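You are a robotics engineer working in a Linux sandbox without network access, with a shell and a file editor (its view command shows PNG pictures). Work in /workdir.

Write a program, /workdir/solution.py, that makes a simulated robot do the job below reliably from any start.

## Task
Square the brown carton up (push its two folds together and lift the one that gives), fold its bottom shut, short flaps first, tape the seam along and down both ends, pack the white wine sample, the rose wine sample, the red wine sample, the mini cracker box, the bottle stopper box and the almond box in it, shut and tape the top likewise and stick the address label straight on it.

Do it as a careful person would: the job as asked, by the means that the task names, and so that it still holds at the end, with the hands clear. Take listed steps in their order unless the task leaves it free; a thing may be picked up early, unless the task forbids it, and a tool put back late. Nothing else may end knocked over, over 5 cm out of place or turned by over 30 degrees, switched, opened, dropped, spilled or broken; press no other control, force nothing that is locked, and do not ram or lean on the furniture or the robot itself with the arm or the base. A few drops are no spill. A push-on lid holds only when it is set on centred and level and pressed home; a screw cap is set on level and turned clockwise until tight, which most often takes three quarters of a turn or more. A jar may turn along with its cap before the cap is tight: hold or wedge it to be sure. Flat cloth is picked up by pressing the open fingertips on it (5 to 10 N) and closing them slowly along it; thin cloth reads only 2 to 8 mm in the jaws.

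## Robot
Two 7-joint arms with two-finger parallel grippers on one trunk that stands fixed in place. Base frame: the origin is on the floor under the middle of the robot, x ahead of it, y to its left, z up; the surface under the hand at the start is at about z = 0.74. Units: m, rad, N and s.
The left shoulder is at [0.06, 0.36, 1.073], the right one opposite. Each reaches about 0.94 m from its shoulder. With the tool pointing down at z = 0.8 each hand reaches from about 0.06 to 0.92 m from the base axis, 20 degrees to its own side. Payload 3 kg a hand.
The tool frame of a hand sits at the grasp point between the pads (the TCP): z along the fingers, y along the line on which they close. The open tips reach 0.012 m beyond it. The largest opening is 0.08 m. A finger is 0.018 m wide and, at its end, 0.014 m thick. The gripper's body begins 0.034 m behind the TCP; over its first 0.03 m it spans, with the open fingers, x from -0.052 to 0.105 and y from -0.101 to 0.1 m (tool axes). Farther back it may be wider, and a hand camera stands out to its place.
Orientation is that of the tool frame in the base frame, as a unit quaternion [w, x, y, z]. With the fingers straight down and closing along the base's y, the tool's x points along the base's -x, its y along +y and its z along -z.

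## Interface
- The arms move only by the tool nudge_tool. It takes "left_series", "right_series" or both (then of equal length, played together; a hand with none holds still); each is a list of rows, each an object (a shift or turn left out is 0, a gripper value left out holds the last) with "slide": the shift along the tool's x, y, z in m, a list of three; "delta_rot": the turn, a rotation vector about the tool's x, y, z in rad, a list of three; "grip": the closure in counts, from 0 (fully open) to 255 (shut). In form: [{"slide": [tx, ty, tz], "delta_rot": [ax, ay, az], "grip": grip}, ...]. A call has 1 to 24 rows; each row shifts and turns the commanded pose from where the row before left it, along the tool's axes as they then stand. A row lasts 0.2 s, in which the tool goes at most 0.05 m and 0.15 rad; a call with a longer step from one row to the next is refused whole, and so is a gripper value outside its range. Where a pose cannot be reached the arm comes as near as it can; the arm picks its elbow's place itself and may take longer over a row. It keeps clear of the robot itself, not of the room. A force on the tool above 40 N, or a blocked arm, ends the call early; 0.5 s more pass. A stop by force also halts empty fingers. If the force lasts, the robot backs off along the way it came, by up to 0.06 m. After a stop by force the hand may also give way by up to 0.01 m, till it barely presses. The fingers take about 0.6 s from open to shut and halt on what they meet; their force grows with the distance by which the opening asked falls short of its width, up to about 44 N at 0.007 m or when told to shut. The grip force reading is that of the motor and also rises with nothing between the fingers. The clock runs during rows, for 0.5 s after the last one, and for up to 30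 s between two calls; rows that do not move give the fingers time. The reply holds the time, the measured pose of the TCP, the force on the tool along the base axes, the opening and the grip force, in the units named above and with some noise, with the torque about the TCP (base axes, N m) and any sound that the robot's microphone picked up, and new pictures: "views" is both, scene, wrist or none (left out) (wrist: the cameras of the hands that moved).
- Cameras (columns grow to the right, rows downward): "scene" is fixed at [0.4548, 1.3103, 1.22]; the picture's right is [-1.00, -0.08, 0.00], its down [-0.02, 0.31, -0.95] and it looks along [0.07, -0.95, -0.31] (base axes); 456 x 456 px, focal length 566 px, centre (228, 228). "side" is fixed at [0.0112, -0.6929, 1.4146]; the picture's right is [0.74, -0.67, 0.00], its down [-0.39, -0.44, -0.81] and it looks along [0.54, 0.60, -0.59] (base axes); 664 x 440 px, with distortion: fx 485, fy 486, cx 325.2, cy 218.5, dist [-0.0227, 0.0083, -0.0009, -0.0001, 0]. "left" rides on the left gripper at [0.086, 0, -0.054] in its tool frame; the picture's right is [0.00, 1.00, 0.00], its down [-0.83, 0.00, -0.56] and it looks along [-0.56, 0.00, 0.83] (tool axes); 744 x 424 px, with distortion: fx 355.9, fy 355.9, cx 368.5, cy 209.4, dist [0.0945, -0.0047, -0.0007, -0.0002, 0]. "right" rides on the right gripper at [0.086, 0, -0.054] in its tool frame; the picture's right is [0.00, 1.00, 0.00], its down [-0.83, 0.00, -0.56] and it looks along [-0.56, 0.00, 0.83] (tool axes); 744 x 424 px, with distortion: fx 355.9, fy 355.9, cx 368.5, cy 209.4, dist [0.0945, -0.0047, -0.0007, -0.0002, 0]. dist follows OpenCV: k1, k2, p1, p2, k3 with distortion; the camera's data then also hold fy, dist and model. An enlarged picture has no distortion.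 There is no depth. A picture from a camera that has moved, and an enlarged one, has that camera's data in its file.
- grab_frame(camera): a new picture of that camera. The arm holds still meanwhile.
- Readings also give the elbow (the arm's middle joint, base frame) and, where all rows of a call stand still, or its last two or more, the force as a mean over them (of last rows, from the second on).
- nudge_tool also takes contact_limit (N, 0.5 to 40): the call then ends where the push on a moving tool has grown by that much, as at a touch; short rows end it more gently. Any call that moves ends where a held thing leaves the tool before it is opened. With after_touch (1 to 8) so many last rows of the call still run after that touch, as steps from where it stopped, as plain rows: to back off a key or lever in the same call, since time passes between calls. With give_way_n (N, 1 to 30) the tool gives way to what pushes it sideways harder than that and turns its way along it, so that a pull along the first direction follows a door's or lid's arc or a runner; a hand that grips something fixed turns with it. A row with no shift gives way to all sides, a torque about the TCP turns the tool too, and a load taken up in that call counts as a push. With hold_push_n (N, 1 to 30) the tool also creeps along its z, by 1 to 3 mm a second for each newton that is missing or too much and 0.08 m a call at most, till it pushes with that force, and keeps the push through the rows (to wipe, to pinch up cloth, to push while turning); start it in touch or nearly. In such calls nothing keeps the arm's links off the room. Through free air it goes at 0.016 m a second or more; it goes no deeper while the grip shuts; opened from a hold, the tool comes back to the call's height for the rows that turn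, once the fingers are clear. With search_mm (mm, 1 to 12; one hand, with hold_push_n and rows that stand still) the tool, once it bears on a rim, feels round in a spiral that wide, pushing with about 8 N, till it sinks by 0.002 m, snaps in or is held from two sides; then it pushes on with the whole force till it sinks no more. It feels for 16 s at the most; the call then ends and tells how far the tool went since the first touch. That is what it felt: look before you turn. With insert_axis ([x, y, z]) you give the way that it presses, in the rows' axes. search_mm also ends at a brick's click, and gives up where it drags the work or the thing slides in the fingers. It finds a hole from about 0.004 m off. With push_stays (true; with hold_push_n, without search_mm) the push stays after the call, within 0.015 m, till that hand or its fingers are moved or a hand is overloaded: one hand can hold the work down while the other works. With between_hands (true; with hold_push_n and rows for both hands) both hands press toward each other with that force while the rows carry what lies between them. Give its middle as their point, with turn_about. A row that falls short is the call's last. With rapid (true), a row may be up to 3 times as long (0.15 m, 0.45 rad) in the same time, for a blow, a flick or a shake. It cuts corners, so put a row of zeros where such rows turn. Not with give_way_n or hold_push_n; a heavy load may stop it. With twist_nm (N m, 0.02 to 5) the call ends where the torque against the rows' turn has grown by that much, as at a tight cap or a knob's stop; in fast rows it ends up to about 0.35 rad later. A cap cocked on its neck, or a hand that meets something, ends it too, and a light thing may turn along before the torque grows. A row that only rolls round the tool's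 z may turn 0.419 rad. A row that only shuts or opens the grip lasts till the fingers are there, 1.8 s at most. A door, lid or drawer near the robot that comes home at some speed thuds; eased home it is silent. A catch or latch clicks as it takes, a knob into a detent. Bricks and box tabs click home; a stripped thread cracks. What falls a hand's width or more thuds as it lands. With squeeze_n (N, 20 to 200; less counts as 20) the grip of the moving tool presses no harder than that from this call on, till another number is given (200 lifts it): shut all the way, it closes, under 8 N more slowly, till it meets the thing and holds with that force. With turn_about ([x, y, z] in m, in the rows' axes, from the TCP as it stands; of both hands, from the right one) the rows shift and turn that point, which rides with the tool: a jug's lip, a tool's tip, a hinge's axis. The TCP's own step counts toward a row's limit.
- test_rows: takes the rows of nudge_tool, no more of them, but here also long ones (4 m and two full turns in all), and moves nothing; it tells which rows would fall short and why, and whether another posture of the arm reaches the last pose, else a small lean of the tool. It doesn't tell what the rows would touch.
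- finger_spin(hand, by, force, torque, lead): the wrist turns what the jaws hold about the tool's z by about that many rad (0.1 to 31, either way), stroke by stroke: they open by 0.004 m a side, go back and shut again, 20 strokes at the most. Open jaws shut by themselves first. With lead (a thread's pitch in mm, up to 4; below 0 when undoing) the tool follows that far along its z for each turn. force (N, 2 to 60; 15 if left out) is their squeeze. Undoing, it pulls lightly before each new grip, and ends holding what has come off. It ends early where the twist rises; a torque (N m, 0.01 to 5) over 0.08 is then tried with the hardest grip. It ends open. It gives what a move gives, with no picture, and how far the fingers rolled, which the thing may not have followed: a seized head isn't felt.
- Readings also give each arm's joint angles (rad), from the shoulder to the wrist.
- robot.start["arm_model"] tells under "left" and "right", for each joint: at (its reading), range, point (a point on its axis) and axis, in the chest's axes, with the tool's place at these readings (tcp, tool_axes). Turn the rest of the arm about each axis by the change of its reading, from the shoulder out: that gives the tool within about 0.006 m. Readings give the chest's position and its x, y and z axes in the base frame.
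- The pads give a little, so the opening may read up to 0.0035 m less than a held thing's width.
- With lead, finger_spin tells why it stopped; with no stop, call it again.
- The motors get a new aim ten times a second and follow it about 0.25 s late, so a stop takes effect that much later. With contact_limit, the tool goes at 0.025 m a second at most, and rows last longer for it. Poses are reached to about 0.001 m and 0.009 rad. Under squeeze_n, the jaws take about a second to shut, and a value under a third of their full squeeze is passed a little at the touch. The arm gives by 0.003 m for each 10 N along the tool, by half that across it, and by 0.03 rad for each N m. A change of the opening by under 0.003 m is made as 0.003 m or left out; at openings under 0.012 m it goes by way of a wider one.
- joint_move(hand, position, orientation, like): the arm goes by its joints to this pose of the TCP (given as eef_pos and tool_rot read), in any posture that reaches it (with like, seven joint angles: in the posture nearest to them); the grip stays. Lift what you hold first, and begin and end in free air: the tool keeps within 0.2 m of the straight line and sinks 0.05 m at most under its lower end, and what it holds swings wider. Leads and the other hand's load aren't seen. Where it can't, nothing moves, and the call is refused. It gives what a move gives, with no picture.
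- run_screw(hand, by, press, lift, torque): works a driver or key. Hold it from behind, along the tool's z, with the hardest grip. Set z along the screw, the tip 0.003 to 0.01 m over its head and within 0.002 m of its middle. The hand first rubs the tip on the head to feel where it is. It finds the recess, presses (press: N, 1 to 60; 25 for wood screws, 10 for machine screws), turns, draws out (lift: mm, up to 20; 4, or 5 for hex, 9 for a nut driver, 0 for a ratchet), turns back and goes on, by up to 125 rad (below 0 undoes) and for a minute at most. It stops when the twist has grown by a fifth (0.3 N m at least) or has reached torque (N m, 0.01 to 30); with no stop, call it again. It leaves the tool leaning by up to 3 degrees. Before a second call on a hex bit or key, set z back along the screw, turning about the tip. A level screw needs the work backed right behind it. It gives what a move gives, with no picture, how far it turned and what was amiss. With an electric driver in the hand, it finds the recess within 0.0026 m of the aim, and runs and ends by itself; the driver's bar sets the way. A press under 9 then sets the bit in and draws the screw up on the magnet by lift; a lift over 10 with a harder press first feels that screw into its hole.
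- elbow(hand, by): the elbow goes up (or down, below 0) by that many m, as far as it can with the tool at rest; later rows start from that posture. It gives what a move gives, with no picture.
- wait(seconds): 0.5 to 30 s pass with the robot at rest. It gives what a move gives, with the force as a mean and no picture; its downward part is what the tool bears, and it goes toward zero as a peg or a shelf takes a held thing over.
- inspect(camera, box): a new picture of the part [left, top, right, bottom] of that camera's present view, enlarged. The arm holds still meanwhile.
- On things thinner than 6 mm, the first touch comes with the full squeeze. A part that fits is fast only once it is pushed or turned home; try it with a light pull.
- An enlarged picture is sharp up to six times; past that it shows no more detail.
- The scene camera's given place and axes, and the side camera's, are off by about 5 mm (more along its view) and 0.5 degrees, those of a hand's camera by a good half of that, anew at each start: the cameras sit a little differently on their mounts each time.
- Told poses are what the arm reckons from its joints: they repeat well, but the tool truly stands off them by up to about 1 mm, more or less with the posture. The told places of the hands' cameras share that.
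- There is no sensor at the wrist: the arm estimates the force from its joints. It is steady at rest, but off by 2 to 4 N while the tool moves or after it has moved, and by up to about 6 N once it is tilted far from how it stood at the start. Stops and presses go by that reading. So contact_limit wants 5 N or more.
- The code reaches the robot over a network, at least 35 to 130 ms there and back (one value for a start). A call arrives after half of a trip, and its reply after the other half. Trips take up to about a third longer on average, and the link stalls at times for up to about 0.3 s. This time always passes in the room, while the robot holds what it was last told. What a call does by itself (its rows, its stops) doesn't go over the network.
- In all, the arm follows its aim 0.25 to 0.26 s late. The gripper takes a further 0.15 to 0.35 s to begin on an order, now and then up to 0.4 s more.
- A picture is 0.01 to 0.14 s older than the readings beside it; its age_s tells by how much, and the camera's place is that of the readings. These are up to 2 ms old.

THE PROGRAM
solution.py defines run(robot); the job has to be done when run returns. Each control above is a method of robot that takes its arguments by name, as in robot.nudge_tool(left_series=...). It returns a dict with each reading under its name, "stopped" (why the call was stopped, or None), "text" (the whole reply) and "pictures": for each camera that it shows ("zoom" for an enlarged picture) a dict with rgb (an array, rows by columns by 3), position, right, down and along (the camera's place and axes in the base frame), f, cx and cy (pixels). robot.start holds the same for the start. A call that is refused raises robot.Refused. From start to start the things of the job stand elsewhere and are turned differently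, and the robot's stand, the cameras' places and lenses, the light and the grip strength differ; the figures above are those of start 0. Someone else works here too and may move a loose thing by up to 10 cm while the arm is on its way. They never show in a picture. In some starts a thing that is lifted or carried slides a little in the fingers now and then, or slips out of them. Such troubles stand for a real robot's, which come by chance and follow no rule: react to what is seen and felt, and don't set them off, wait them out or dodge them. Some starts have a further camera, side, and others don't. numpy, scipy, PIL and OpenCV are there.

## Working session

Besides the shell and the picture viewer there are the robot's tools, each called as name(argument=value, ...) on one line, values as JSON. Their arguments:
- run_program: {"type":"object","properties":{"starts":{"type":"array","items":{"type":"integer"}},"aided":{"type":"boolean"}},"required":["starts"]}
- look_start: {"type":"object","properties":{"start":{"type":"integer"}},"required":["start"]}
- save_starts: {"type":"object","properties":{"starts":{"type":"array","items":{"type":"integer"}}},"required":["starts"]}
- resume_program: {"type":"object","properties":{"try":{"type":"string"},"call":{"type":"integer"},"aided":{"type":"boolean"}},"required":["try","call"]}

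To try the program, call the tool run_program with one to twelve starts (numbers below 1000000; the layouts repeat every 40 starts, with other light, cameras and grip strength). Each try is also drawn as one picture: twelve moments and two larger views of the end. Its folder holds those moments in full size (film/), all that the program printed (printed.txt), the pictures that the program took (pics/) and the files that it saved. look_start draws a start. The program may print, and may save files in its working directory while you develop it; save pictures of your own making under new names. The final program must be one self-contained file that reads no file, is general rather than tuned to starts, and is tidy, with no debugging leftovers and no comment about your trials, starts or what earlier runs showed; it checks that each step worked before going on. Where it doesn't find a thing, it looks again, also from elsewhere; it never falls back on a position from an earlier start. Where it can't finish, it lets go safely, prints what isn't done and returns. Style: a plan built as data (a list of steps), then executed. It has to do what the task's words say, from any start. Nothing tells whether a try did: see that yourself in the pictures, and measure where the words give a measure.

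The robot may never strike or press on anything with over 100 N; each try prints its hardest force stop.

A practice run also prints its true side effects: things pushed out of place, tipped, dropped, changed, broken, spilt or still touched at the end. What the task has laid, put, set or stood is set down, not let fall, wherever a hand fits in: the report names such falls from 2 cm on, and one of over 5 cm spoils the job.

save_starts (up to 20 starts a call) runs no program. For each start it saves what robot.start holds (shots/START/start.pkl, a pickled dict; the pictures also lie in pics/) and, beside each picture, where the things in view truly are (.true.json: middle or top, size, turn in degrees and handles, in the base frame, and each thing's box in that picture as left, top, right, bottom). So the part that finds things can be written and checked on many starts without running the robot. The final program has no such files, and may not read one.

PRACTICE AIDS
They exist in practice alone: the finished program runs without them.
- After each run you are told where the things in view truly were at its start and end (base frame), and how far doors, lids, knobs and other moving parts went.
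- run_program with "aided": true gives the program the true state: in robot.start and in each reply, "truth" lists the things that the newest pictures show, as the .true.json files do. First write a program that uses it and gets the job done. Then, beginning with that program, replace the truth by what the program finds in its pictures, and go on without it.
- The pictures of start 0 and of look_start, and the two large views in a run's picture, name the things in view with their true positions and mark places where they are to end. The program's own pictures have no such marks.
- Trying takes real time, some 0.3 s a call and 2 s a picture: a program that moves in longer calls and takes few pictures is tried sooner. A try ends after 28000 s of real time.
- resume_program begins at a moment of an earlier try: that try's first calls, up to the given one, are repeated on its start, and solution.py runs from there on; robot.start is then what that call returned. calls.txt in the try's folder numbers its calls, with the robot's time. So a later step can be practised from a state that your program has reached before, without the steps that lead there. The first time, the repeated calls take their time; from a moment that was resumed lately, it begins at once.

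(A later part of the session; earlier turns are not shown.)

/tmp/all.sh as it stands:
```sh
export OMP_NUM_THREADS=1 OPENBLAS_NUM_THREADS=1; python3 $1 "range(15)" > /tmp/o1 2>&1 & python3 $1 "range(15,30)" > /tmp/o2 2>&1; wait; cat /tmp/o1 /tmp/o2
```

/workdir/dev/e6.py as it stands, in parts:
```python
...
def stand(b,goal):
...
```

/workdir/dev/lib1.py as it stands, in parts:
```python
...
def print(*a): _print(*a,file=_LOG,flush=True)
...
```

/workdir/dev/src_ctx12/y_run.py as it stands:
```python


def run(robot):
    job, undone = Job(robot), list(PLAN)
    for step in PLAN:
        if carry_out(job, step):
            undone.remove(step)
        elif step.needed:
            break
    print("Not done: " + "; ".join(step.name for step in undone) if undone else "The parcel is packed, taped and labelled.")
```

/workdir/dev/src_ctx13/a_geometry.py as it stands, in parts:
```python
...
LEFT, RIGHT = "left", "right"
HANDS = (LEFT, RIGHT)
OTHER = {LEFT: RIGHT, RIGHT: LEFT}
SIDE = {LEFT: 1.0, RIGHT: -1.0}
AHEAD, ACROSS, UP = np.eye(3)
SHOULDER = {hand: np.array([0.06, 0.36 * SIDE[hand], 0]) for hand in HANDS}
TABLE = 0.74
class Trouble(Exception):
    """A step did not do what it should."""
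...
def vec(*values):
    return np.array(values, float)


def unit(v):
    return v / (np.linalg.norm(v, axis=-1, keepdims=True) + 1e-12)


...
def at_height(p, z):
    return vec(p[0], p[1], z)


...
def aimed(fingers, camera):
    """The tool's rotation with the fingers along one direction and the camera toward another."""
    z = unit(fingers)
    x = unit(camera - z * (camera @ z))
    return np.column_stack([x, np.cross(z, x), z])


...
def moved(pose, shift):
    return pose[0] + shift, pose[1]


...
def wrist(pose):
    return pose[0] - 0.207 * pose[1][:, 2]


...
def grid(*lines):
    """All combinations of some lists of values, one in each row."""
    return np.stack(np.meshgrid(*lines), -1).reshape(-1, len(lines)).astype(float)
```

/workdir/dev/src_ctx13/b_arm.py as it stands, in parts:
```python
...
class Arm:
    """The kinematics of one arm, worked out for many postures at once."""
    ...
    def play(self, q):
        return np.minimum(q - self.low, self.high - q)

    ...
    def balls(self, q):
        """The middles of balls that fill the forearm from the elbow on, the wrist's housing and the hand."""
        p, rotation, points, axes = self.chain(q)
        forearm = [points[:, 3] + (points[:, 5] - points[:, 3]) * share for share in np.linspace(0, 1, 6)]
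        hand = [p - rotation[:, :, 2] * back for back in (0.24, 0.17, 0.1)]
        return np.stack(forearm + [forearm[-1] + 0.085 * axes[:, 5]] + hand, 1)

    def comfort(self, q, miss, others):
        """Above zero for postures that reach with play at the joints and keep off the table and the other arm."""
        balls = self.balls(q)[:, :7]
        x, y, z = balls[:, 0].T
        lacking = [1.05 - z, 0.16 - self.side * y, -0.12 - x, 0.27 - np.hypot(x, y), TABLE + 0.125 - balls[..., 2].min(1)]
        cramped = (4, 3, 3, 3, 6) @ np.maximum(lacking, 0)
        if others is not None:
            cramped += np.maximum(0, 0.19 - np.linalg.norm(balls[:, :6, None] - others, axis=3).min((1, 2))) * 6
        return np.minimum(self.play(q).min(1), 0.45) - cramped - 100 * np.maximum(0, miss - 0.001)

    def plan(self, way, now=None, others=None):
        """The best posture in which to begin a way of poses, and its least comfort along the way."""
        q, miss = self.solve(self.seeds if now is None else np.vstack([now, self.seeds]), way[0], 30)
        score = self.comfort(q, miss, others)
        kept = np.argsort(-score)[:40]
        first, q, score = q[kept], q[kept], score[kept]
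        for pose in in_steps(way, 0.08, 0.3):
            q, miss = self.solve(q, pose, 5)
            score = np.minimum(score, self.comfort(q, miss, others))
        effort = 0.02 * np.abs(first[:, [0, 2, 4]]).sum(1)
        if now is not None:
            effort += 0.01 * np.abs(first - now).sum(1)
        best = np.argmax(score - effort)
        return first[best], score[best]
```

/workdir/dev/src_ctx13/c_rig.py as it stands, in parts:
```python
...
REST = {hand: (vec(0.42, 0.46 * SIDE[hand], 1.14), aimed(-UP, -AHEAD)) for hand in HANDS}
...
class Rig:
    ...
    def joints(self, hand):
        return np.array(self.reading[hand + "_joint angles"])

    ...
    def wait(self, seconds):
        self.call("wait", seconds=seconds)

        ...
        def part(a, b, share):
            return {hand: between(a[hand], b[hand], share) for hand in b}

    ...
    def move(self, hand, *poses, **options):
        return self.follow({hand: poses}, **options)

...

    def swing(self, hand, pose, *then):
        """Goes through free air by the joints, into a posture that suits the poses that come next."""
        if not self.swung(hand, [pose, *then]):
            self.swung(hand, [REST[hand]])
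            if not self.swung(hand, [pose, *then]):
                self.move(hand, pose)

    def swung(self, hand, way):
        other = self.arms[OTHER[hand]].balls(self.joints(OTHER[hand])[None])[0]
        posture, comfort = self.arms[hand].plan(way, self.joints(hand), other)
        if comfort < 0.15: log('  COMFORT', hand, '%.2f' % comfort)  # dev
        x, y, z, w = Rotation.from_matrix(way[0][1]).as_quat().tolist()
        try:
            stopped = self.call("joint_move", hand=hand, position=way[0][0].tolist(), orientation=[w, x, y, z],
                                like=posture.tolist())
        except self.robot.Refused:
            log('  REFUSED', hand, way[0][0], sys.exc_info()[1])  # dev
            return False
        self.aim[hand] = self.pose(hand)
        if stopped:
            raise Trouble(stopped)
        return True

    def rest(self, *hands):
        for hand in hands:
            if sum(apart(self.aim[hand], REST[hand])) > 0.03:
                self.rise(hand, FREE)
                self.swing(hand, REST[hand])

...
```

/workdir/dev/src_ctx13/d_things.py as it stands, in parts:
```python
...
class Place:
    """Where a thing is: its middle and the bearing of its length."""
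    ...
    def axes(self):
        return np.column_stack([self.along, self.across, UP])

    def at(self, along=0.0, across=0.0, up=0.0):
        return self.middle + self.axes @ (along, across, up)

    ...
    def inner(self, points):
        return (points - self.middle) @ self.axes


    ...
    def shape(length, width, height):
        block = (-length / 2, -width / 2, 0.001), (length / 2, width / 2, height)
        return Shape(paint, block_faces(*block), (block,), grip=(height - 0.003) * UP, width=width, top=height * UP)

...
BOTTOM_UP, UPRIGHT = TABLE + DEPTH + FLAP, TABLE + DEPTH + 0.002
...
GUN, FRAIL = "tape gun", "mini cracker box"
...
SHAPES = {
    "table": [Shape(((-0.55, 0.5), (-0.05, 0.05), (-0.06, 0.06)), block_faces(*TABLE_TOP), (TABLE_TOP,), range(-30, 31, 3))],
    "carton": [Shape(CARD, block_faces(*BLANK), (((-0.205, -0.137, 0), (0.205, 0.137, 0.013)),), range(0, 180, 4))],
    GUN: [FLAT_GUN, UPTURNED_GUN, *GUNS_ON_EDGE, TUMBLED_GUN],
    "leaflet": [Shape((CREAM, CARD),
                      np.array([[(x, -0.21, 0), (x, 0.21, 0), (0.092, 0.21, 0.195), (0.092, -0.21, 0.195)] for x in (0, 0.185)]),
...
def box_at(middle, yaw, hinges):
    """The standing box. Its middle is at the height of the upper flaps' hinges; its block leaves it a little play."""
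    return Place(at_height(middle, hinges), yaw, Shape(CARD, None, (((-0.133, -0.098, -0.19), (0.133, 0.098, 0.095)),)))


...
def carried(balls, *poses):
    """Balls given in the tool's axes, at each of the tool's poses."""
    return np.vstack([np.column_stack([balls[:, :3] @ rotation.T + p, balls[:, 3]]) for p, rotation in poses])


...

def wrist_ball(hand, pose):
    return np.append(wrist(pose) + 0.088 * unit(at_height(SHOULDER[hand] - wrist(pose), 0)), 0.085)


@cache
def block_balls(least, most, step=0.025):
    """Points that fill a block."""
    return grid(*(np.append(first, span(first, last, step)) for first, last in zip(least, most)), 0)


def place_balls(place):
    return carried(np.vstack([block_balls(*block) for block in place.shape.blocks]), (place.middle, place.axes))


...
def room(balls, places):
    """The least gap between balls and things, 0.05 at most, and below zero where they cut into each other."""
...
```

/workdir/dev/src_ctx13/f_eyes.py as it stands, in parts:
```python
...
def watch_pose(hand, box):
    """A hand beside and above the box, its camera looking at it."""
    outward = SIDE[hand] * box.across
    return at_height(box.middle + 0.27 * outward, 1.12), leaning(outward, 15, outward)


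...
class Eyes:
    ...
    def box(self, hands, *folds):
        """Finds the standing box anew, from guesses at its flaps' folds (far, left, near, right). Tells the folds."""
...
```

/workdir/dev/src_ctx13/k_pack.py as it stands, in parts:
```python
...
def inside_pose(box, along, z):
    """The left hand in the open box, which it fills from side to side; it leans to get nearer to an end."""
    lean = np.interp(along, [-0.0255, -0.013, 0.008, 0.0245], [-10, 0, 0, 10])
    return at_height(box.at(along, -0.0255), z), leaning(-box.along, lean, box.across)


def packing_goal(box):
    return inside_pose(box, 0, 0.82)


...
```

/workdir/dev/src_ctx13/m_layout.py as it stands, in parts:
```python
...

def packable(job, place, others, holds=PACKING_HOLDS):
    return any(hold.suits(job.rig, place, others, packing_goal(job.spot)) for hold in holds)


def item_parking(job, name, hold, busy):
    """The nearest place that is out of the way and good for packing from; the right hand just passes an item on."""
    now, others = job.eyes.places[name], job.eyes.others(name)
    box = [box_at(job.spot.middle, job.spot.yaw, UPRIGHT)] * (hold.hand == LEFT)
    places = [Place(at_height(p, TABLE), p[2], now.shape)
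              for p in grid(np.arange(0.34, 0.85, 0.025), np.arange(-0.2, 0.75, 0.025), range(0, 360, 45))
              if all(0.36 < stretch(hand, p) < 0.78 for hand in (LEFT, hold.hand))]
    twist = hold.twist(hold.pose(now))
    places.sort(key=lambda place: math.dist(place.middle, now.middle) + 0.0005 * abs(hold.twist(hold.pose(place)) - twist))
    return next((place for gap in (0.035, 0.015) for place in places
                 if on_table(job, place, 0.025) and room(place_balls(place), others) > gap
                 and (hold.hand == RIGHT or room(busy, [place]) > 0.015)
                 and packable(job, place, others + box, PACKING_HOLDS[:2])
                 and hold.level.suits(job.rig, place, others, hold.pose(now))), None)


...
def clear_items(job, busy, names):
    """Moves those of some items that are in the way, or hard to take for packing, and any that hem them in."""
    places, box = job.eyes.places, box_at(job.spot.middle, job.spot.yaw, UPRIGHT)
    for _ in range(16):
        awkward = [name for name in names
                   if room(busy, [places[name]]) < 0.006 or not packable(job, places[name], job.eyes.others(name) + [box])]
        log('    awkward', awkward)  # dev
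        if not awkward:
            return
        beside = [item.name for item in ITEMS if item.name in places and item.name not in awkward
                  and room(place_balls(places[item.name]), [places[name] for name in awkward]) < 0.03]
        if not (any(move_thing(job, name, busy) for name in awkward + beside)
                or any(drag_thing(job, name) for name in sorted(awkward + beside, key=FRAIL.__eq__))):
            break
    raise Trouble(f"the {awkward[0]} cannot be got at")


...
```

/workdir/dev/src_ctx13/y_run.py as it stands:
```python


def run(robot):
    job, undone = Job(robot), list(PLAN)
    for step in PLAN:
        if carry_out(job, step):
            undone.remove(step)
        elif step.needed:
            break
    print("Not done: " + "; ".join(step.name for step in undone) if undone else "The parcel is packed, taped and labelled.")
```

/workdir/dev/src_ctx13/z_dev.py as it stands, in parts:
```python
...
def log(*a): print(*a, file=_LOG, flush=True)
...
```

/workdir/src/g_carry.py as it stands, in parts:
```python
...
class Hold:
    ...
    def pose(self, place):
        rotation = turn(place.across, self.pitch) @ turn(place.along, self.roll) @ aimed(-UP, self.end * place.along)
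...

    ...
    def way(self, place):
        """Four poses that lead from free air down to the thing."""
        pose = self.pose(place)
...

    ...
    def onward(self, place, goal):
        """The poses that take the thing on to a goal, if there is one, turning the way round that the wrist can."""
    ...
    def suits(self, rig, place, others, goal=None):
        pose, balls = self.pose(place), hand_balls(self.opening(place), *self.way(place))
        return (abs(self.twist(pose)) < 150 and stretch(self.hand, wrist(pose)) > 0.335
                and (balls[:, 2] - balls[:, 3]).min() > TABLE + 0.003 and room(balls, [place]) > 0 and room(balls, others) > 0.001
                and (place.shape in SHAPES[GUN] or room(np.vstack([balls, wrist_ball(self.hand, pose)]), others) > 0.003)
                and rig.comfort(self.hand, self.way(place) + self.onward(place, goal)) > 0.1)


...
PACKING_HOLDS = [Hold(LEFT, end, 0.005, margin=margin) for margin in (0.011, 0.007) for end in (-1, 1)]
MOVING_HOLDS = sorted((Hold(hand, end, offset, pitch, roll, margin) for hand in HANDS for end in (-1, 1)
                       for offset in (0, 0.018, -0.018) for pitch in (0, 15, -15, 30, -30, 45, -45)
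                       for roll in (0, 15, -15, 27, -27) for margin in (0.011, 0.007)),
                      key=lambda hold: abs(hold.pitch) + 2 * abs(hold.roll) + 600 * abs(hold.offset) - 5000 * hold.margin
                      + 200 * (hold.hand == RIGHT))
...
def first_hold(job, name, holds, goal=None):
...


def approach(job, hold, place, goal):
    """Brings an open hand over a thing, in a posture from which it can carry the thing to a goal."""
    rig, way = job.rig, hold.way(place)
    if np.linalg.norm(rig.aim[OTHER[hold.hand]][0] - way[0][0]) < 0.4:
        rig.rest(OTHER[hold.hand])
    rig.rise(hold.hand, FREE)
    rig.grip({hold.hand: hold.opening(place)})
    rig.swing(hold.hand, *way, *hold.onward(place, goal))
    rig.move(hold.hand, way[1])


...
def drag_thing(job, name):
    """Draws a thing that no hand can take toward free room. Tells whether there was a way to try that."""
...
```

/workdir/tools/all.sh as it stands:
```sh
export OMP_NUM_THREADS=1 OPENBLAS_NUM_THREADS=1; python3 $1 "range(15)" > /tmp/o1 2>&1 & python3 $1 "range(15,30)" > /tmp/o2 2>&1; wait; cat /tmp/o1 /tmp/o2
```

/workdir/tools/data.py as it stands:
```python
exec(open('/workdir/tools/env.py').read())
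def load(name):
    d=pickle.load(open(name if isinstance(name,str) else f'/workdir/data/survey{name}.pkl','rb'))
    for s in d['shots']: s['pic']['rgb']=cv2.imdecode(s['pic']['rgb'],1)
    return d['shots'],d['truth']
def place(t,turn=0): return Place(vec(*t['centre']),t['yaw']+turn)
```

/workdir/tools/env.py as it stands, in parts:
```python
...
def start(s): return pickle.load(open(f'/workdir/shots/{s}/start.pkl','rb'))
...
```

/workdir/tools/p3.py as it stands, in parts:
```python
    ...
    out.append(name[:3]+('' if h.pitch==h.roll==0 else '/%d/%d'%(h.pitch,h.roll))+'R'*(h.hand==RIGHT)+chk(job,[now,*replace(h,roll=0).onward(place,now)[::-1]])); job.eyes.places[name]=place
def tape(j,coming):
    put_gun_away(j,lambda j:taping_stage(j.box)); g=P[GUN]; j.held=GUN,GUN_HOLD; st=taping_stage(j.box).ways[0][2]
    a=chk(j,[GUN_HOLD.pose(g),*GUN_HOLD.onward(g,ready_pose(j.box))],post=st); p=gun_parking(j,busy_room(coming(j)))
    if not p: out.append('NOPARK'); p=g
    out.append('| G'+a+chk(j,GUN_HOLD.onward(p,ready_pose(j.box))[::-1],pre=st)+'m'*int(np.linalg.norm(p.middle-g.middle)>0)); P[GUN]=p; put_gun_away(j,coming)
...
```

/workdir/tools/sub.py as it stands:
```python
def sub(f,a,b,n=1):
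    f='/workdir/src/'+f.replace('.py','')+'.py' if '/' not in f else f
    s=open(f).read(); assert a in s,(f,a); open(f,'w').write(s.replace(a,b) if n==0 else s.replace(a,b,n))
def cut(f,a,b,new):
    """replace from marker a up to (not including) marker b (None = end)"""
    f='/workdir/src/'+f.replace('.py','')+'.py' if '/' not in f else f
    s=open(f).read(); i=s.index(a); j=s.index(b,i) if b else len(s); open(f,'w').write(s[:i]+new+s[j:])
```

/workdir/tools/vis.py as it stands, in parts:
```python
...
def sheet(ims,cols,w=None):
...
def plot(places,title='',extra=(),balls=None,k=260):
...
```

```bash
cd /workdir && cat > /tmp/w.py <<'E'
exec(open('/workdir/tools/vis.py').read())
import glob
ims=[]
for h in HANDS:
  k=0
  for f in sorted(glob.glob(f'/workdir/runs/092_start2[345]/view*_{h[0]}.pkl')):
    s=pickle.load(open(f,'rb')); r=s['reading']; o=OTHER[h]; c=s['pic']; b=ARM[o].balls(np.array(r[o+'_joint angles'])[None])[0]
    P=[b[5],b[6],2*b[5]-b[6]]; uv=[(int(c['cx']+c['f']*(d@c['right'])/(d@c['along'])),int(c['cy']+c['f']*(d@c['down'])/(d@c['along']))) for d in [p-c['position'] for p in P]]
    if (b[5]-c['position'])@c['along']>0.1 and all(0<u<744 and 0<v<424 for u,v in uv):
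        im=cv2.imdecode(c['rgb'],1)
        for q,col in zip(uv,((0,0,255),(255,0,0),(0,255,0))): cv2.circle(im,q,5,col,-1)
        ims.append(im); k+=1; print(f[-30:])
        if k==1: break
for n in range(30):
    s=start(n); c=s['pictures'].get('side')
    if not c: continue
    im=c['rgb'].copy(); ok=0
    for o in HANDS:
        b=Arm(s,o).balls(np.array(s[o+'_joint angles'])[None])[0]; P=[b[5],b[6],2*b[5]-b[6]]; uv=[(int(c['cx']+c['f']*(d@c['right'])/(d@c['along'])),int(c['cy']+c['f']*(d@c['down'])/(d@c['along']))) for d in [p-c['position'] for p in P]]
        ok+=all(0<u<im.shape[1] and 25<v<424 for u,v in uv)
        for q,col in zip(uv,((0,0,255),(255,0,0),(0,255,0))): cv2.circle(im,q,4,col,-1)
    if ok and len(ims)<4: ims.append(im[:260]); print(n,c['position'])
sheet([i[:300] if i.shape[1]!=744 else i for i in ims],2,480)
E
python3 /tmp/w.py
```

```text
92_start23/view054_pack0_r.pkl
1 [-0.125 -1.317  2.1  ]
2 [-0.013  0.554  1.398]
3 [0.057 1.377 1.959]
```

View /workdir/view/a.png

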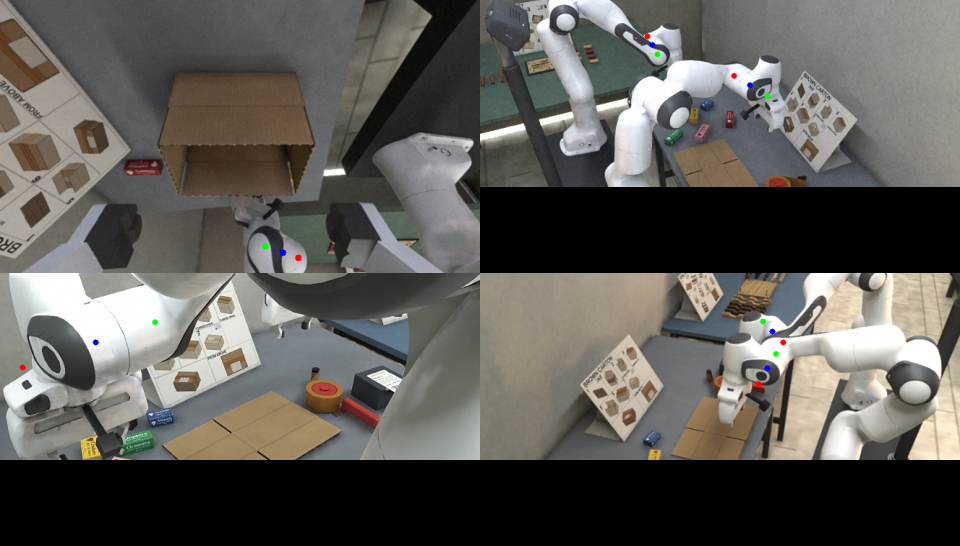

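```bash
cd /workdir && cat > /tmp/e.py <<'E'
exec(open('tools/sub.py').read())
sub('b_arm','[forearm[-1] + 0.085 * axes[:, 5]]','[forearm[-1] - 0.085 * self.side * axes[:, 5]]')
cut('d_things','def wrist_ball','@cache\ndef block_balls','''def wrist_balls(hand, pose):
    """The wrist's housing, which juts out toward the elbow and toward the other arm."""
    rotation = aimed(pose[1][:, 2], UP + unit(at_height(SHOULDER[hand] - pose[0], 0)))
    return carried(grid(0.088, -SIDE[hand] * vec(0, 0.04, 0.08), 0, 0.056), (wrist(pose), rotation))


''')
sub('g_carry','wrist_ball(self.hand, pose)','wrist_balls(self.hand, pose)')
sub('m_layout','''def packable(job''','''def packed_box(job):
    """The box while it is packed, as near to the items as it is likely to stand."""
    return box_at(job.spot.at(0, 0.015), job.spot.yaw, UPRIGHT)


def packable(job''')
sub('m_layout','box = [box_at(job.spot.middle, job.spot.yaw, UPRIGHT)] * (hold.hand == LEFT)','box = [packed_box(job)] * (hold.hand == LEFT)')
sub('m_layout','places, box = job.eyes.places, box_at(job.spot.middle, job.spot.yaw, UPRIGHT)','places, box = job.eyes.places, packed_box(job)')
E
python3 /tmp/e.py; sh tools/all.sh tools/p3.py | sed 's/\^[0-9]*//g; s/ | G | G//; s/lab 0 c0.45//'
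```

```text
0 11s 0.53 0.18 0 0.60 0.08 -70 whi ros red bot d1 
1 32s 0.53 0.18 0 0.58 -0.02 -100 whi ros red min bot alm d1 
2 16s 0.55 0.16 -5 0.56 0.04 -100 whi ros bot/-30/0 alm/0/-15 d1 
3 11s 0.53 0.20 0 0.56 0.08 -90 red min tapR d1 | Gm | G 
4 15s 0.55 0.16 0 0.58 0.00 -80 whi red bot alm d1 lab 20 c0.35
5 15s 0.57 0.16 0 0.58 0.10 -80 red/-15/-15 min bot d1 
Traceback (most recent call last):
  File "/workdir/tools/p3.py", line 20, in <module>
    make_room(j); out[:0]=['%.2f %.2f %.0f'%(*l[1][0],l[1][1]) for l in LOG if 'best' in l[0]]
    ~~~~~~~~~
  File "/workdir/src/m_layout.py", line 129, in make_room
    clear_items(job, busy_room(coming), [item.name for item in ITEMS])
    ~~~~~~~~~~~
  File "/workdir/src/m_layout.py", line 118, in clear_items
    or any(drag_thing(job, name) for name in sorted(awkward + beside, key=FRAIL.__eq__))):
       ~~~
  File "/workdir/src/m_layout.py", line 118, in <genexpr>
    or any(drag_thing(job, name) for name in sorted(awkward + beside, key=FRAIL.__eq__))):
           ~~~~~~~~~~
  File "/workdir/src/g_carry.py", line 201, in drag_thing
    rig.rest(OTHER[hand])
    ~~~~~~~~
  File "/workdir/src/c_rig.py", line 152, in rest
    self.rise(hand, FREE)
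    ~~~~~~~~~
  File "/workdir/src/c_rig.py", line 124, in rise
    self.move(hand, *rising(hand, self.aim[hand], z))
    ~~~~~~~~~
  File "/workdir/src/c_rig.py", line 115, in move
    return self.follow({hand: poses}, **options)
           ~~~~~~~~~~~
  File "/workdir/src/c_rig.py", line 81, in follow
    stopped = self.call("nudge_tool", **series, **options)
  File "/workdir/src/c_rig.py", line 45, in call
    self.reading = getattr(self.robot, control)(**arguments)
                   ~~~~~~~
AttributeError: type object '_R' has no attribute 'nudge_tool'
15 13s 0.57 0.16 0 0.58 0.10 -80 whi ros min alm d1 lab 20 c0.45
16 22s 0.53 0.18 0 0.58 0.04 -70 whi red min/-30/0 bot alm d1 
17 11s 0.55 0.16 0 0.58 0.06 -90 whi ros red min d1 
18 17s 0.57 0.14 0 0.58 -0.02 -90 whi ros red bot alm d1 
19 12s 0.53 0.18 0 0.58 0.10 -70 whi ros bot alm d1 
Traceback (most recent call last):
  File "/workdir/tools/p3.py", line 20, in <module>
    make_room(j); out[:0]=['%.2f %.2f %.0f'%(*l[1][0],l[1][1]) for l in LOG if 'best' in l[0]]
    ~~~~~~~~~
  File "/workdir/src/m_layout.py", line 129, in make_room
    clear_items(job, busy_room(coming), [item.name for item in ITEMS])
    ~~~~~~~~~~~
  File "/workdir/src/m_layout.py", line 118, in clear_items
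    or any(drag_thing(job, name) for name in sorted(awkward + beside, key=FRAIL.__eq__))):
       ~~~
  File "/workdir/src/m_layout.py", line 118, in <genexpr>
    or any(drag_thing(job, name) for name in sorted(awkward + beside, key=FRAIL.__eq__))):
           ~~~~~~~~~~
  File "/workdir/src/g_carry.py", line 201, in drag_thing
    rig.rest(OTHER[hand])
    ~~~~~~~~
  File "/workdir/src/c_rig.py", line 152, in rest
    self.rise(hand, FREE)
    ~~~~~~~~~
  File "/workdir/src/c_rig.py", line 124, in rise
    self.move(hand, *rising(hand, self.aim[hand], z))
    ~~~~~~~~~
  File "/workdir/src/c_rig.py", line 115, in move
    return self.follow({hand: poses}, **options)
           ~~~~~~~~~~~
  File "/workdir/src/c_rig.py", line 81, in follow
    stopped = self.call("nudge_tool", **series, **options)
  File "/workdir/src/c_rig.py", line 45, in call
    self.reading = getattr(self.robot, control)(**arguments)
                   ~~~~~~~
AttributeError: type object '_R' has no attribute 'nudge_tool'
```

```bash
cd /workdir && python3 - <<'E'
s=open('tools/p3.py').read()
s=s.replace("def tape(j,coming):","""def drag_thing(job,name):
    cv2.imwrite('/tmp/p%d.png'%n,plot(job.eyes.places,n,[('carton',job.spot),('carton',job.flat)],k=300)); raise Trouble('DRAG '+name+' hold %s'%first_hold(job,name,MOVING_HOLDS))
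def tape(j,coming):""")
open('tools/p3.py','w').write(s)
E
export OMP_NUM_THREADS=1; python3 tools/p3.py "[6]" & python3 tools/p3.py "[20]"; wait; python3 -c "
exec(open('/workdir/tools/vis.py').read()); sheet([cv2.imread('/tmp/p%d.png'%n) for n in (6,20)],2)"
```

```text
20 21s whi^8 ros^8 red/-15/0^7 min^8 bot^8 DRAG almond box hold Hold(hand='left', end=-1, offset=0, pitch=0, roll=0, margin=0.011)
6 22s whi^9 ros/15/0^8 red^8 min^8 bot^8 DRAG almond box hold Hold(hand='left', end=1, offset=0, pitch=0, roll=0, margin=0.011)
```

View /workdir/view/a.png

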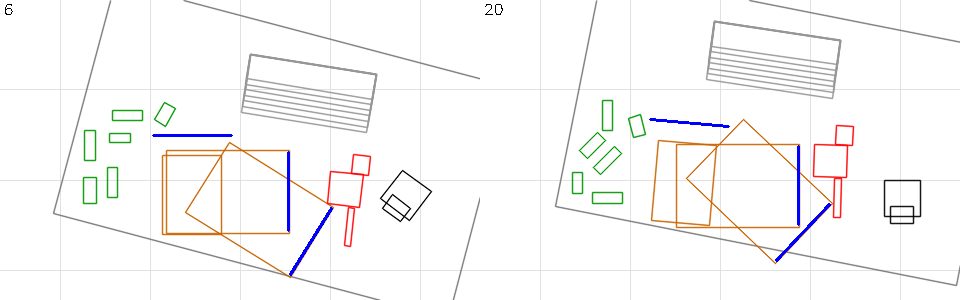

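```bash
cd /workdir && cp dev/src_ctx12/m_layout.py /tmp/m12.py && diff /tmp/m12.py dev/src_ctx13/m_layout.py; cp dev/src_ctx13/m_layout.py src/m_layout.py; cat > /tmp/e.py <<'E'
exec(open('tools/sub.py').read())
cut('d_things','def wrist_balls','@cache\ndef block_balls','')
sub('g_carry',''' and room(balls, [place]) > 0 and room(balls, others) > 0.001
                and (place.shape in SHAPES[GUN] or room(np.vstack([balls, wrist_balls(self.hand, pose)]), others) > 0.003)
''',''' and room(balls, [place]) > 0
                and room(balls, others) > (0.001 if place.shape in SHAPES[GUN] else 0.003)
''')
sub('g_carry','rig.swing(hold.hand, *way, *hold.onward(place, goal))','rig.swing(hold.hand, *way, *hold.onward(place, goal), beside=place_balls(job.box)[:, :3])')
sub('b_arm','''    def comfort(self, q, miss, others):
        """Above zero for postures that reach with play at the joints and keep off the table and the other arm."""
        balls = self.balls(q)[:, :7]''','''    def comfort(self, q, miss, others, beside):
        """Above zero for postures with play at the joints that keep off the table, the other arm and points beside the wrist."""
        balls = self.balls(q)[:, :7]''')
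sub('b_arm','''        if others is not None:
            cramped += np.maximum(0, 0.19 - np.linalg.norm(balls[:, :6, None] - others, axis=3).min((1, 2))) * 6
''','''        for part, points, gap in ((balls[:, :6], others, 0.19), (balls[:, 5:], beside, 0.06)):
            if points is not None:
                cramped += 6 * np.maximum(0, gap - np.linalg.norm(part[:, :, None] - points, axis=3).min((1, 2)))
''')
sub('b_arm','def plan(self, way, now=None, others=None):','def plan(self, way, now=None, others=None, beside=None):')
sub('b_arm','score = self.comfort(q, miss, others)','score = self.comfort(q, miss, others, beside)')
sub('b_arm','np.minimum(score, self.comfort(q, miss, others))','np.minimum(score, self.comfort(q, miss, others, beside))')
cut('c_rig','    def swing(','        other = self.arms','''    def swing(self, hand, *way, beside=None):
        """Goes through free air by the joints to the first pose of a way, in a posture that suits all of it."""
        if not self.swung(hand, way, beside):
            self.swung(hand, [REST[hand]], None)
            if not self.swung(hand, way, beside):
                self.move(hand, way[0])

    def swung(self, hand, way, beside):
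''')
sub('c_rig','plan(way, self.joints(hand), other)','plan(way, self.joints(hand), other, beside)')
E
python3 /tmp/e.py; cat > /tmp/x1.py <<'E'
def exp(job):
    rig=job.rig; rig.rest(*HANDS); A=rig.arms[LEFT]; LIFT=0.06
    job.spot=box=box_at(vec(0.53,0.172,0),0,UPRIGHT+LIFT); job.eyes.places['carton']=box; rig.swing(RIGHT,watch_pose(RIGHT,box))
    for x,y,yaw in ((0.7,0.351,77),(0.545,0.335,90),(0.62,0.32,90),(0.5,0.37,20),(0.76,0.3,-20),(0.62,0.38,140)):
        place=Place(vec(x,y,TABLE+LIFT),yaw,SHAPES['almond box'][0]); goal=moved(packing_goal(box),LIFT*UP)
        hold=next((h for h in PACKING_HOLDS if h.suits(rig,place,[box],goal)),None)
        if not hold: log('EXP none'); continue
        t0=time.time(); approach(job,hold,place,goal); q0=rig.joints(LEFT); *_,near,grasp=hold.way(place)
        rig.move(LEFT,near); rig.move(LEFT,near,moved(grasp,0.03*UP),pace=0.01); rig.move(LEFT,grasp,pace=0.004,touch=8); rig.wait(2)
        b=A.balls(rig.joints(LEFT)[None])[0]; log('EXP',x,y,q0.round(2),rig.joints(LEFT).round(2),box.inner(b[6]).round(3),'elbow',b[0].round(2))
        rig.move(LEFT,*[(at_height(p,0.99+LIFT),R) for p,R in hold.onward(place,goal)],pace=0.028); out=[]
        for a,z in ((0,0.779),(0.0245,0.796),(-0.0255,0.785)):
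            rig.move(LEFT,inside_pose(box,a,z+LIFT)); q=rig.joints(LEFT); out+=[box.inner(A.balls(q[None])[0][6]).round(3),'%.2f'%A.play(q).min()]
        log('EXP   ',*out)
E
python3 tools/build.py -x /tmp/x1.py
```

```text
(no output)
```

run_program(starts=[23], aided=true)

```text
start 23: the program ran to its end; ended at 94 s after 52 calls; force stops 0; side effects: none; picture: runs/099_start23/film.png
truly, at the start (base frame, m): brown carton middle [0.469, 0.124, 0.742], turned -75.0 degrees; white wine sample middle [0.455, 0.308, 0.758], turned 18.0 degrees; brown carton inside top [0.426, 0.112, 0.828], turned -75.0 degrees; rose wine sample middle [0.529, 0.456, 0.758], turned 132.0 degrees; red wine sample middle [0.729, 0.253, 0.758], turned -144.0 degrees; mini cracker box middle [0.382, 0.459, 0.757], turned -34.0 degrees; bottle stopper box middle [0.637, 0.439, 0.756], turned 94.0 degrees; almond box middle [0.7, 0.35, 0.755], turned -103.0 degrees; address label middle [0.563, -0.432, 0.815], turned -61.0 degrees; brown carton back wall middle [0.513, -0.04, 0.752], turned to 178.0 degrees (shut 90.0, open 0.0); brown carton back bottom flap middle [0.423, -0.065, 0.752], turned to 0.0 degrees (shut 90.0, open 0.0); brown carton right wall middle [0.523, -0.074, 0.745], turned to 2.0 degrees (shut 90.0, open 0.0); brown carton right bottom flap middle [0.436, -0.098, 0.745], turned to -0.0 degrees (shut 90.0, open 0.0); brown carton back top flap middle [0.604, -0.016, 0.752], turned to 0.0 degrees (shut 90.0, open 0.0); brown carton right top flap middle [0.609, -0.051, 0.745], turned to -0.0 degrees (shut 90.0, open 0.0); brown carton front bottom flap middle [0.379, 0.099, 0.742], turned to 0.0 degrees (shut 90.0, open 0.0)
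truly, at the end (base frame, m): brown carton middle [0.469, 0.124, 0.742], turned -75.0 degrees; white wine sample middle [0.455, 0.308, 0.758], turned 18.0 degrees; brown carton inside top [0.426, 0.112, 0.828], turned -75.0 degrees; rose wine sample middle [0.529, 0.456, 0.758], turned 132.0 degrees; red wine sample middle [0.729, 0.253, 0.758], turned -144.0 degrees; mini cracker box middle [0.382, 0.459, 0.757], turned -34.0 degrees; bottle stopper box middle [0.637, 0.439, 0.756], turned 94.0 degrees; almond box middle [0.7, 0.35, 0.755], turned -103.0 degrees; address label middle [0.563, -0.432, 0.815], turned -61.0 degrees; brown carton left wall middle [0.46, 0.158, 0.749], turned to 2.0 degrees (shut 90.0, open 0.0); brown carton left top flap middle [0.547, 0.181, 0.749], turned to 0.0 degrees (shut 90.0, open 0.0); brown carton front top flap middle [0.56, 0.148, 0.742], turned to 0.0 degrees (shut 90.0, open 0.0); brown carton left bottom flap middle [0.373, 0.134, 0.749], turned to 0.0 degrees (shut 90.0, open 0.0); brown carton front bottom flap middle [0.379, 0.099, 0.742], turned to 0.0 degrees (shut 90.0, open 0.0); brown carton back wall middle [0.513, -0.04, 0.752], turned to 178.0 degrees (shut 90.0, open 0.0); brown carton back top flap middle [0.604, -0.016, 0.752], turned to 0.0 degrees (shut 90.0, open 0.0)
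truly, parts that move: brown carton back wall turns from 90 (shut) to 0 (open) degrees: 178 at the start, 178 to 178 on the way, 178 at the end; brown carton back bottom flap turns from 90 (shut) to 0 (open) degrees: 0 at the start, 0 to 0 on the way, 0 at the end; brown carton right wall turns from 90 (shut) to 0 (open) degrees: 2 at the start, 2 to 2 on the way, 2 at the end; brown carton right bottom flap turns from 90 (shut) to 0 (open) degrees: -0 at the start, -0 to -0 on the way, -0 at the end; brown carton back top flap turns from 90 (shut) to 0 (open) degrees: 0 at the start, 0 to 0 on the way, 0 at the end; brown carton right top flap turns from 90 (shut) to 0 (open) degrees: -0 at the start, -0 to -0 on the way, -0 at the end; brown carton front bottom flap turns from 90 (shut) to 0 (open) degrees: 0 at the start, 0 to 0 on the way, 0 at the end; brown carton left top flap turns from 90 (shut) to 0 (open) degrees: 0 at the start, 0 to 0 on the way, 0 at the end
```

```bash
cd /workdir; grep "EXP\|CRASH\|COMF\|Error" runs/099*/log.txt
```

```text
EXP 0.7 0.351 [-0.89  0.71  1.09  1.79 -0.72  1.09 -1.34] [-0.78  0.9   0.9   1.8  -0.89  0.91 -1.26] [0.05  0.146 0.132] elbow [0.3  0.51 1.23]
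EXP    [-0.122 -0.008  0.144] 0.74 [-0.127  0.01   0.136] 0.73 [-0.108 -0.021  0.168] 0.76
EXP 0.545 0.335 [-1.51  0.6   1.61  2.36 -0.75  0.96 -0.97] [-1.12  0.68  1.09  2.36 -1.01  0.72 -0.82] [-0.106  0.156  0.131] elbow [0.23 0.53 1.3 ]
EXP    [-0.12  -0.003  0.144] 0.75 [-0.125  0.016  0.136] 0.74 [-0.11  -0.014  0.166] 0.77
EXP none
EXP none
EXP 0.76 0.3 [ 0.28  0.61 -0.25  1.5   0.17  1.05 -0.35] [ 0.25  0.8  -0.2   1.53  0.2   0.82 -0.38] [0.148 0.04  0.131] elbow [0.34 0.31 1.23]
EXP    [-0.113 -0.071  0.143] 0.70 [-0.128 -0.056  0.137] 0.66 [-0.098 -0.077  0.166] 0.73
EXP 0.62 0.38 [-0.57  0.22  0.55  2.14 -0.16  0.82 -0.62] [-0.49  0.5   0.45  2.15 -0.4   0.58 -0.46] [-0.012  0.143  0.13 ] elbow [0.27 0.43 1.32]
EXP    [-0.122 -0.027  0.143] 0.72 [-0.131 -0.009  0.135] 0.70 [-0.109 -0.043  0.167] 0.74
```

```bash
cd /workdir && ls && wc -l src/*.py && cat tools/all.sh && cat tools/build.py && cat tools/sum.sh
```

```text
data
dev
pics
runs
shots
solution.py
src
start0
tools
view
   125 src/a_geometry.py
    85 src/b_arm.py
   156 src/c_rig.py
   249 src/d_things.py
   189 src/e_views.py
   303 src/f_eyes.py
   211 src/g_carry.py
   185 src/h_square.py
   105 src/i_flaps.py
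   246 src/j_tape.py
   154 src/k_pack.py
   113 src/l_label.py
   125 src/m_layout.py
   113 src/x_plan.py
    10 src/y_run.py
   116 src/z_dev.py
  2485 total
export OMP_NUM_THREADS=1 OPENBLAS_NUM_THREADS=1; python3 $1 "range(15)" > /tmp/o1 2>&1 & python3 $1 "range(15,30)" > /tmp/o2 2>&1; wait; cat /tmp/o1 /tmp/o2
"""build.py [RUN[_startN] STATE [FIRST]] [-l LAST] [-x exp.py]: dev solution.py; prints try and call for resume"""
import sys,glob,base64,pickle,re
a=sys.argv[1:]; last=None
if '-l' in a: i=a.index('-l'); last=a[i+1]; del a[i:i+2]
exp=''
if '-x' in a: i=a.index('-x'); exp=open(a[i+1]).read(); del a[i:i+2]
src=''.join(open(f).read() for f in sorted(glob.glob('/workdir/src/[a-z]_*.py')) if not f.endswith('y_run.py'))
state=first=None
if a:
    r,_,s=a[0].partition('_')
    d=glob.glob('/workdir/runs/%03d_start%s'%(int(r),s or '*'))[0]; raw=open(glob.glob(f'{d}/**/state_{a[1]}.pkl',recursive=True)[0],'rb').read()
    state=base64.b64encode(raw).decode(); first=a[2] if len(a)>2 else a[1]; clock=pickle.loads(raw)['clock']
    c=[l.split() for l in open(d+'/calls.txt') if re.match(r'\d+ ',l)]
    c=min((x for x in c if x[3]=='wait'),key=lambda x:abs(float(x[1])-clock)); print('try',d.split('/')[-1],'call',c[0],'(dt %.2f)'%(float(c[1])-clock))
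open('/workdir/solution.py','w').write(src+exp+f'AFTER_TROUBLE={bool(a and re.match(r"t[0-9]",a[1]))}\nEXP={bool(exp)}\nSTATE={state!r}\nFIRST={first!r}\nLAST={last!r}\n')
compile(open('/workdir/solution.py').read(),'s','exec')
#!/bin/sh
# sum.sh RUN [starts]: short report of each start
r=$1; shift; python3 - $r "$@" <<'P'
import sys,glob,re
for d in sorted(glob.glob('/workdir/runs/%03d_start*'%int(sys.argv[1]))):
    if sys.argv[2:] and d.split('start')[-1] not in sys.argv[2:]: continue
    out=[]; t=0
    for l in open(d+'/log.txt'):
        if m:=re.match(r'[ .]([\d.]+) [lr] ',l): t=float(m[1])
        if l[0]=='.': continue
        if m:=re.match(r' +handle ([-\d.]+)',l):
            if float(m[1])<-4.5: out.append('h'+m[1])
        elif m:=re.match(r' +lag ([\d.]+)',l): out.append('L%.0f'%float(m[1]))
        elif re.match(r' [\d.]+ r .*snap',l): out.append('snap')
        elif m:=re.match(r' +tape (-?1) \[(.*)\] \[(.*)\]',l): out.append('T'+'/'.join(''.join('#' if int(x)>6 else '.' for x in g.split()) for g in (m[2],m[3])).replace('#'*12+'/','ok/').replace('#'*10,'ok')[:22])
        elif l.startswith('TROUBLE'): out.append('\n  !%.0f %s @%s'%(t,re.sub(r'stopped in row \d+ |; the comm.*|\(the read.*','',l[8:].split(' @')[0])[:70],','.join(x.split(':')[0] for x in l.split(' @')[-1].split() if not re.match('move|follow|<',x))))
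        elif re.search('SUPPR|SLID|GAVE|CRASH|DONE|MANY|LABEL|REFUSED|alm [-0-9]|NOTE',l): out.append(re.sub(' +',' ',l.strip())[:150 if 'alm' in l else 60])
        elif re.match(' +drag ',l): out.append('drag')
    s=' '.join(out).split('\n'); keep=[x for i,x in enumerate(s) if i==0 or re.sub(r'\d','',x)!=re.sub(r'\d','',s[i-1])]
    print('===',d.split('start')[-1],'\n'.join(x[:420] for x in keep[:9]))
P
```

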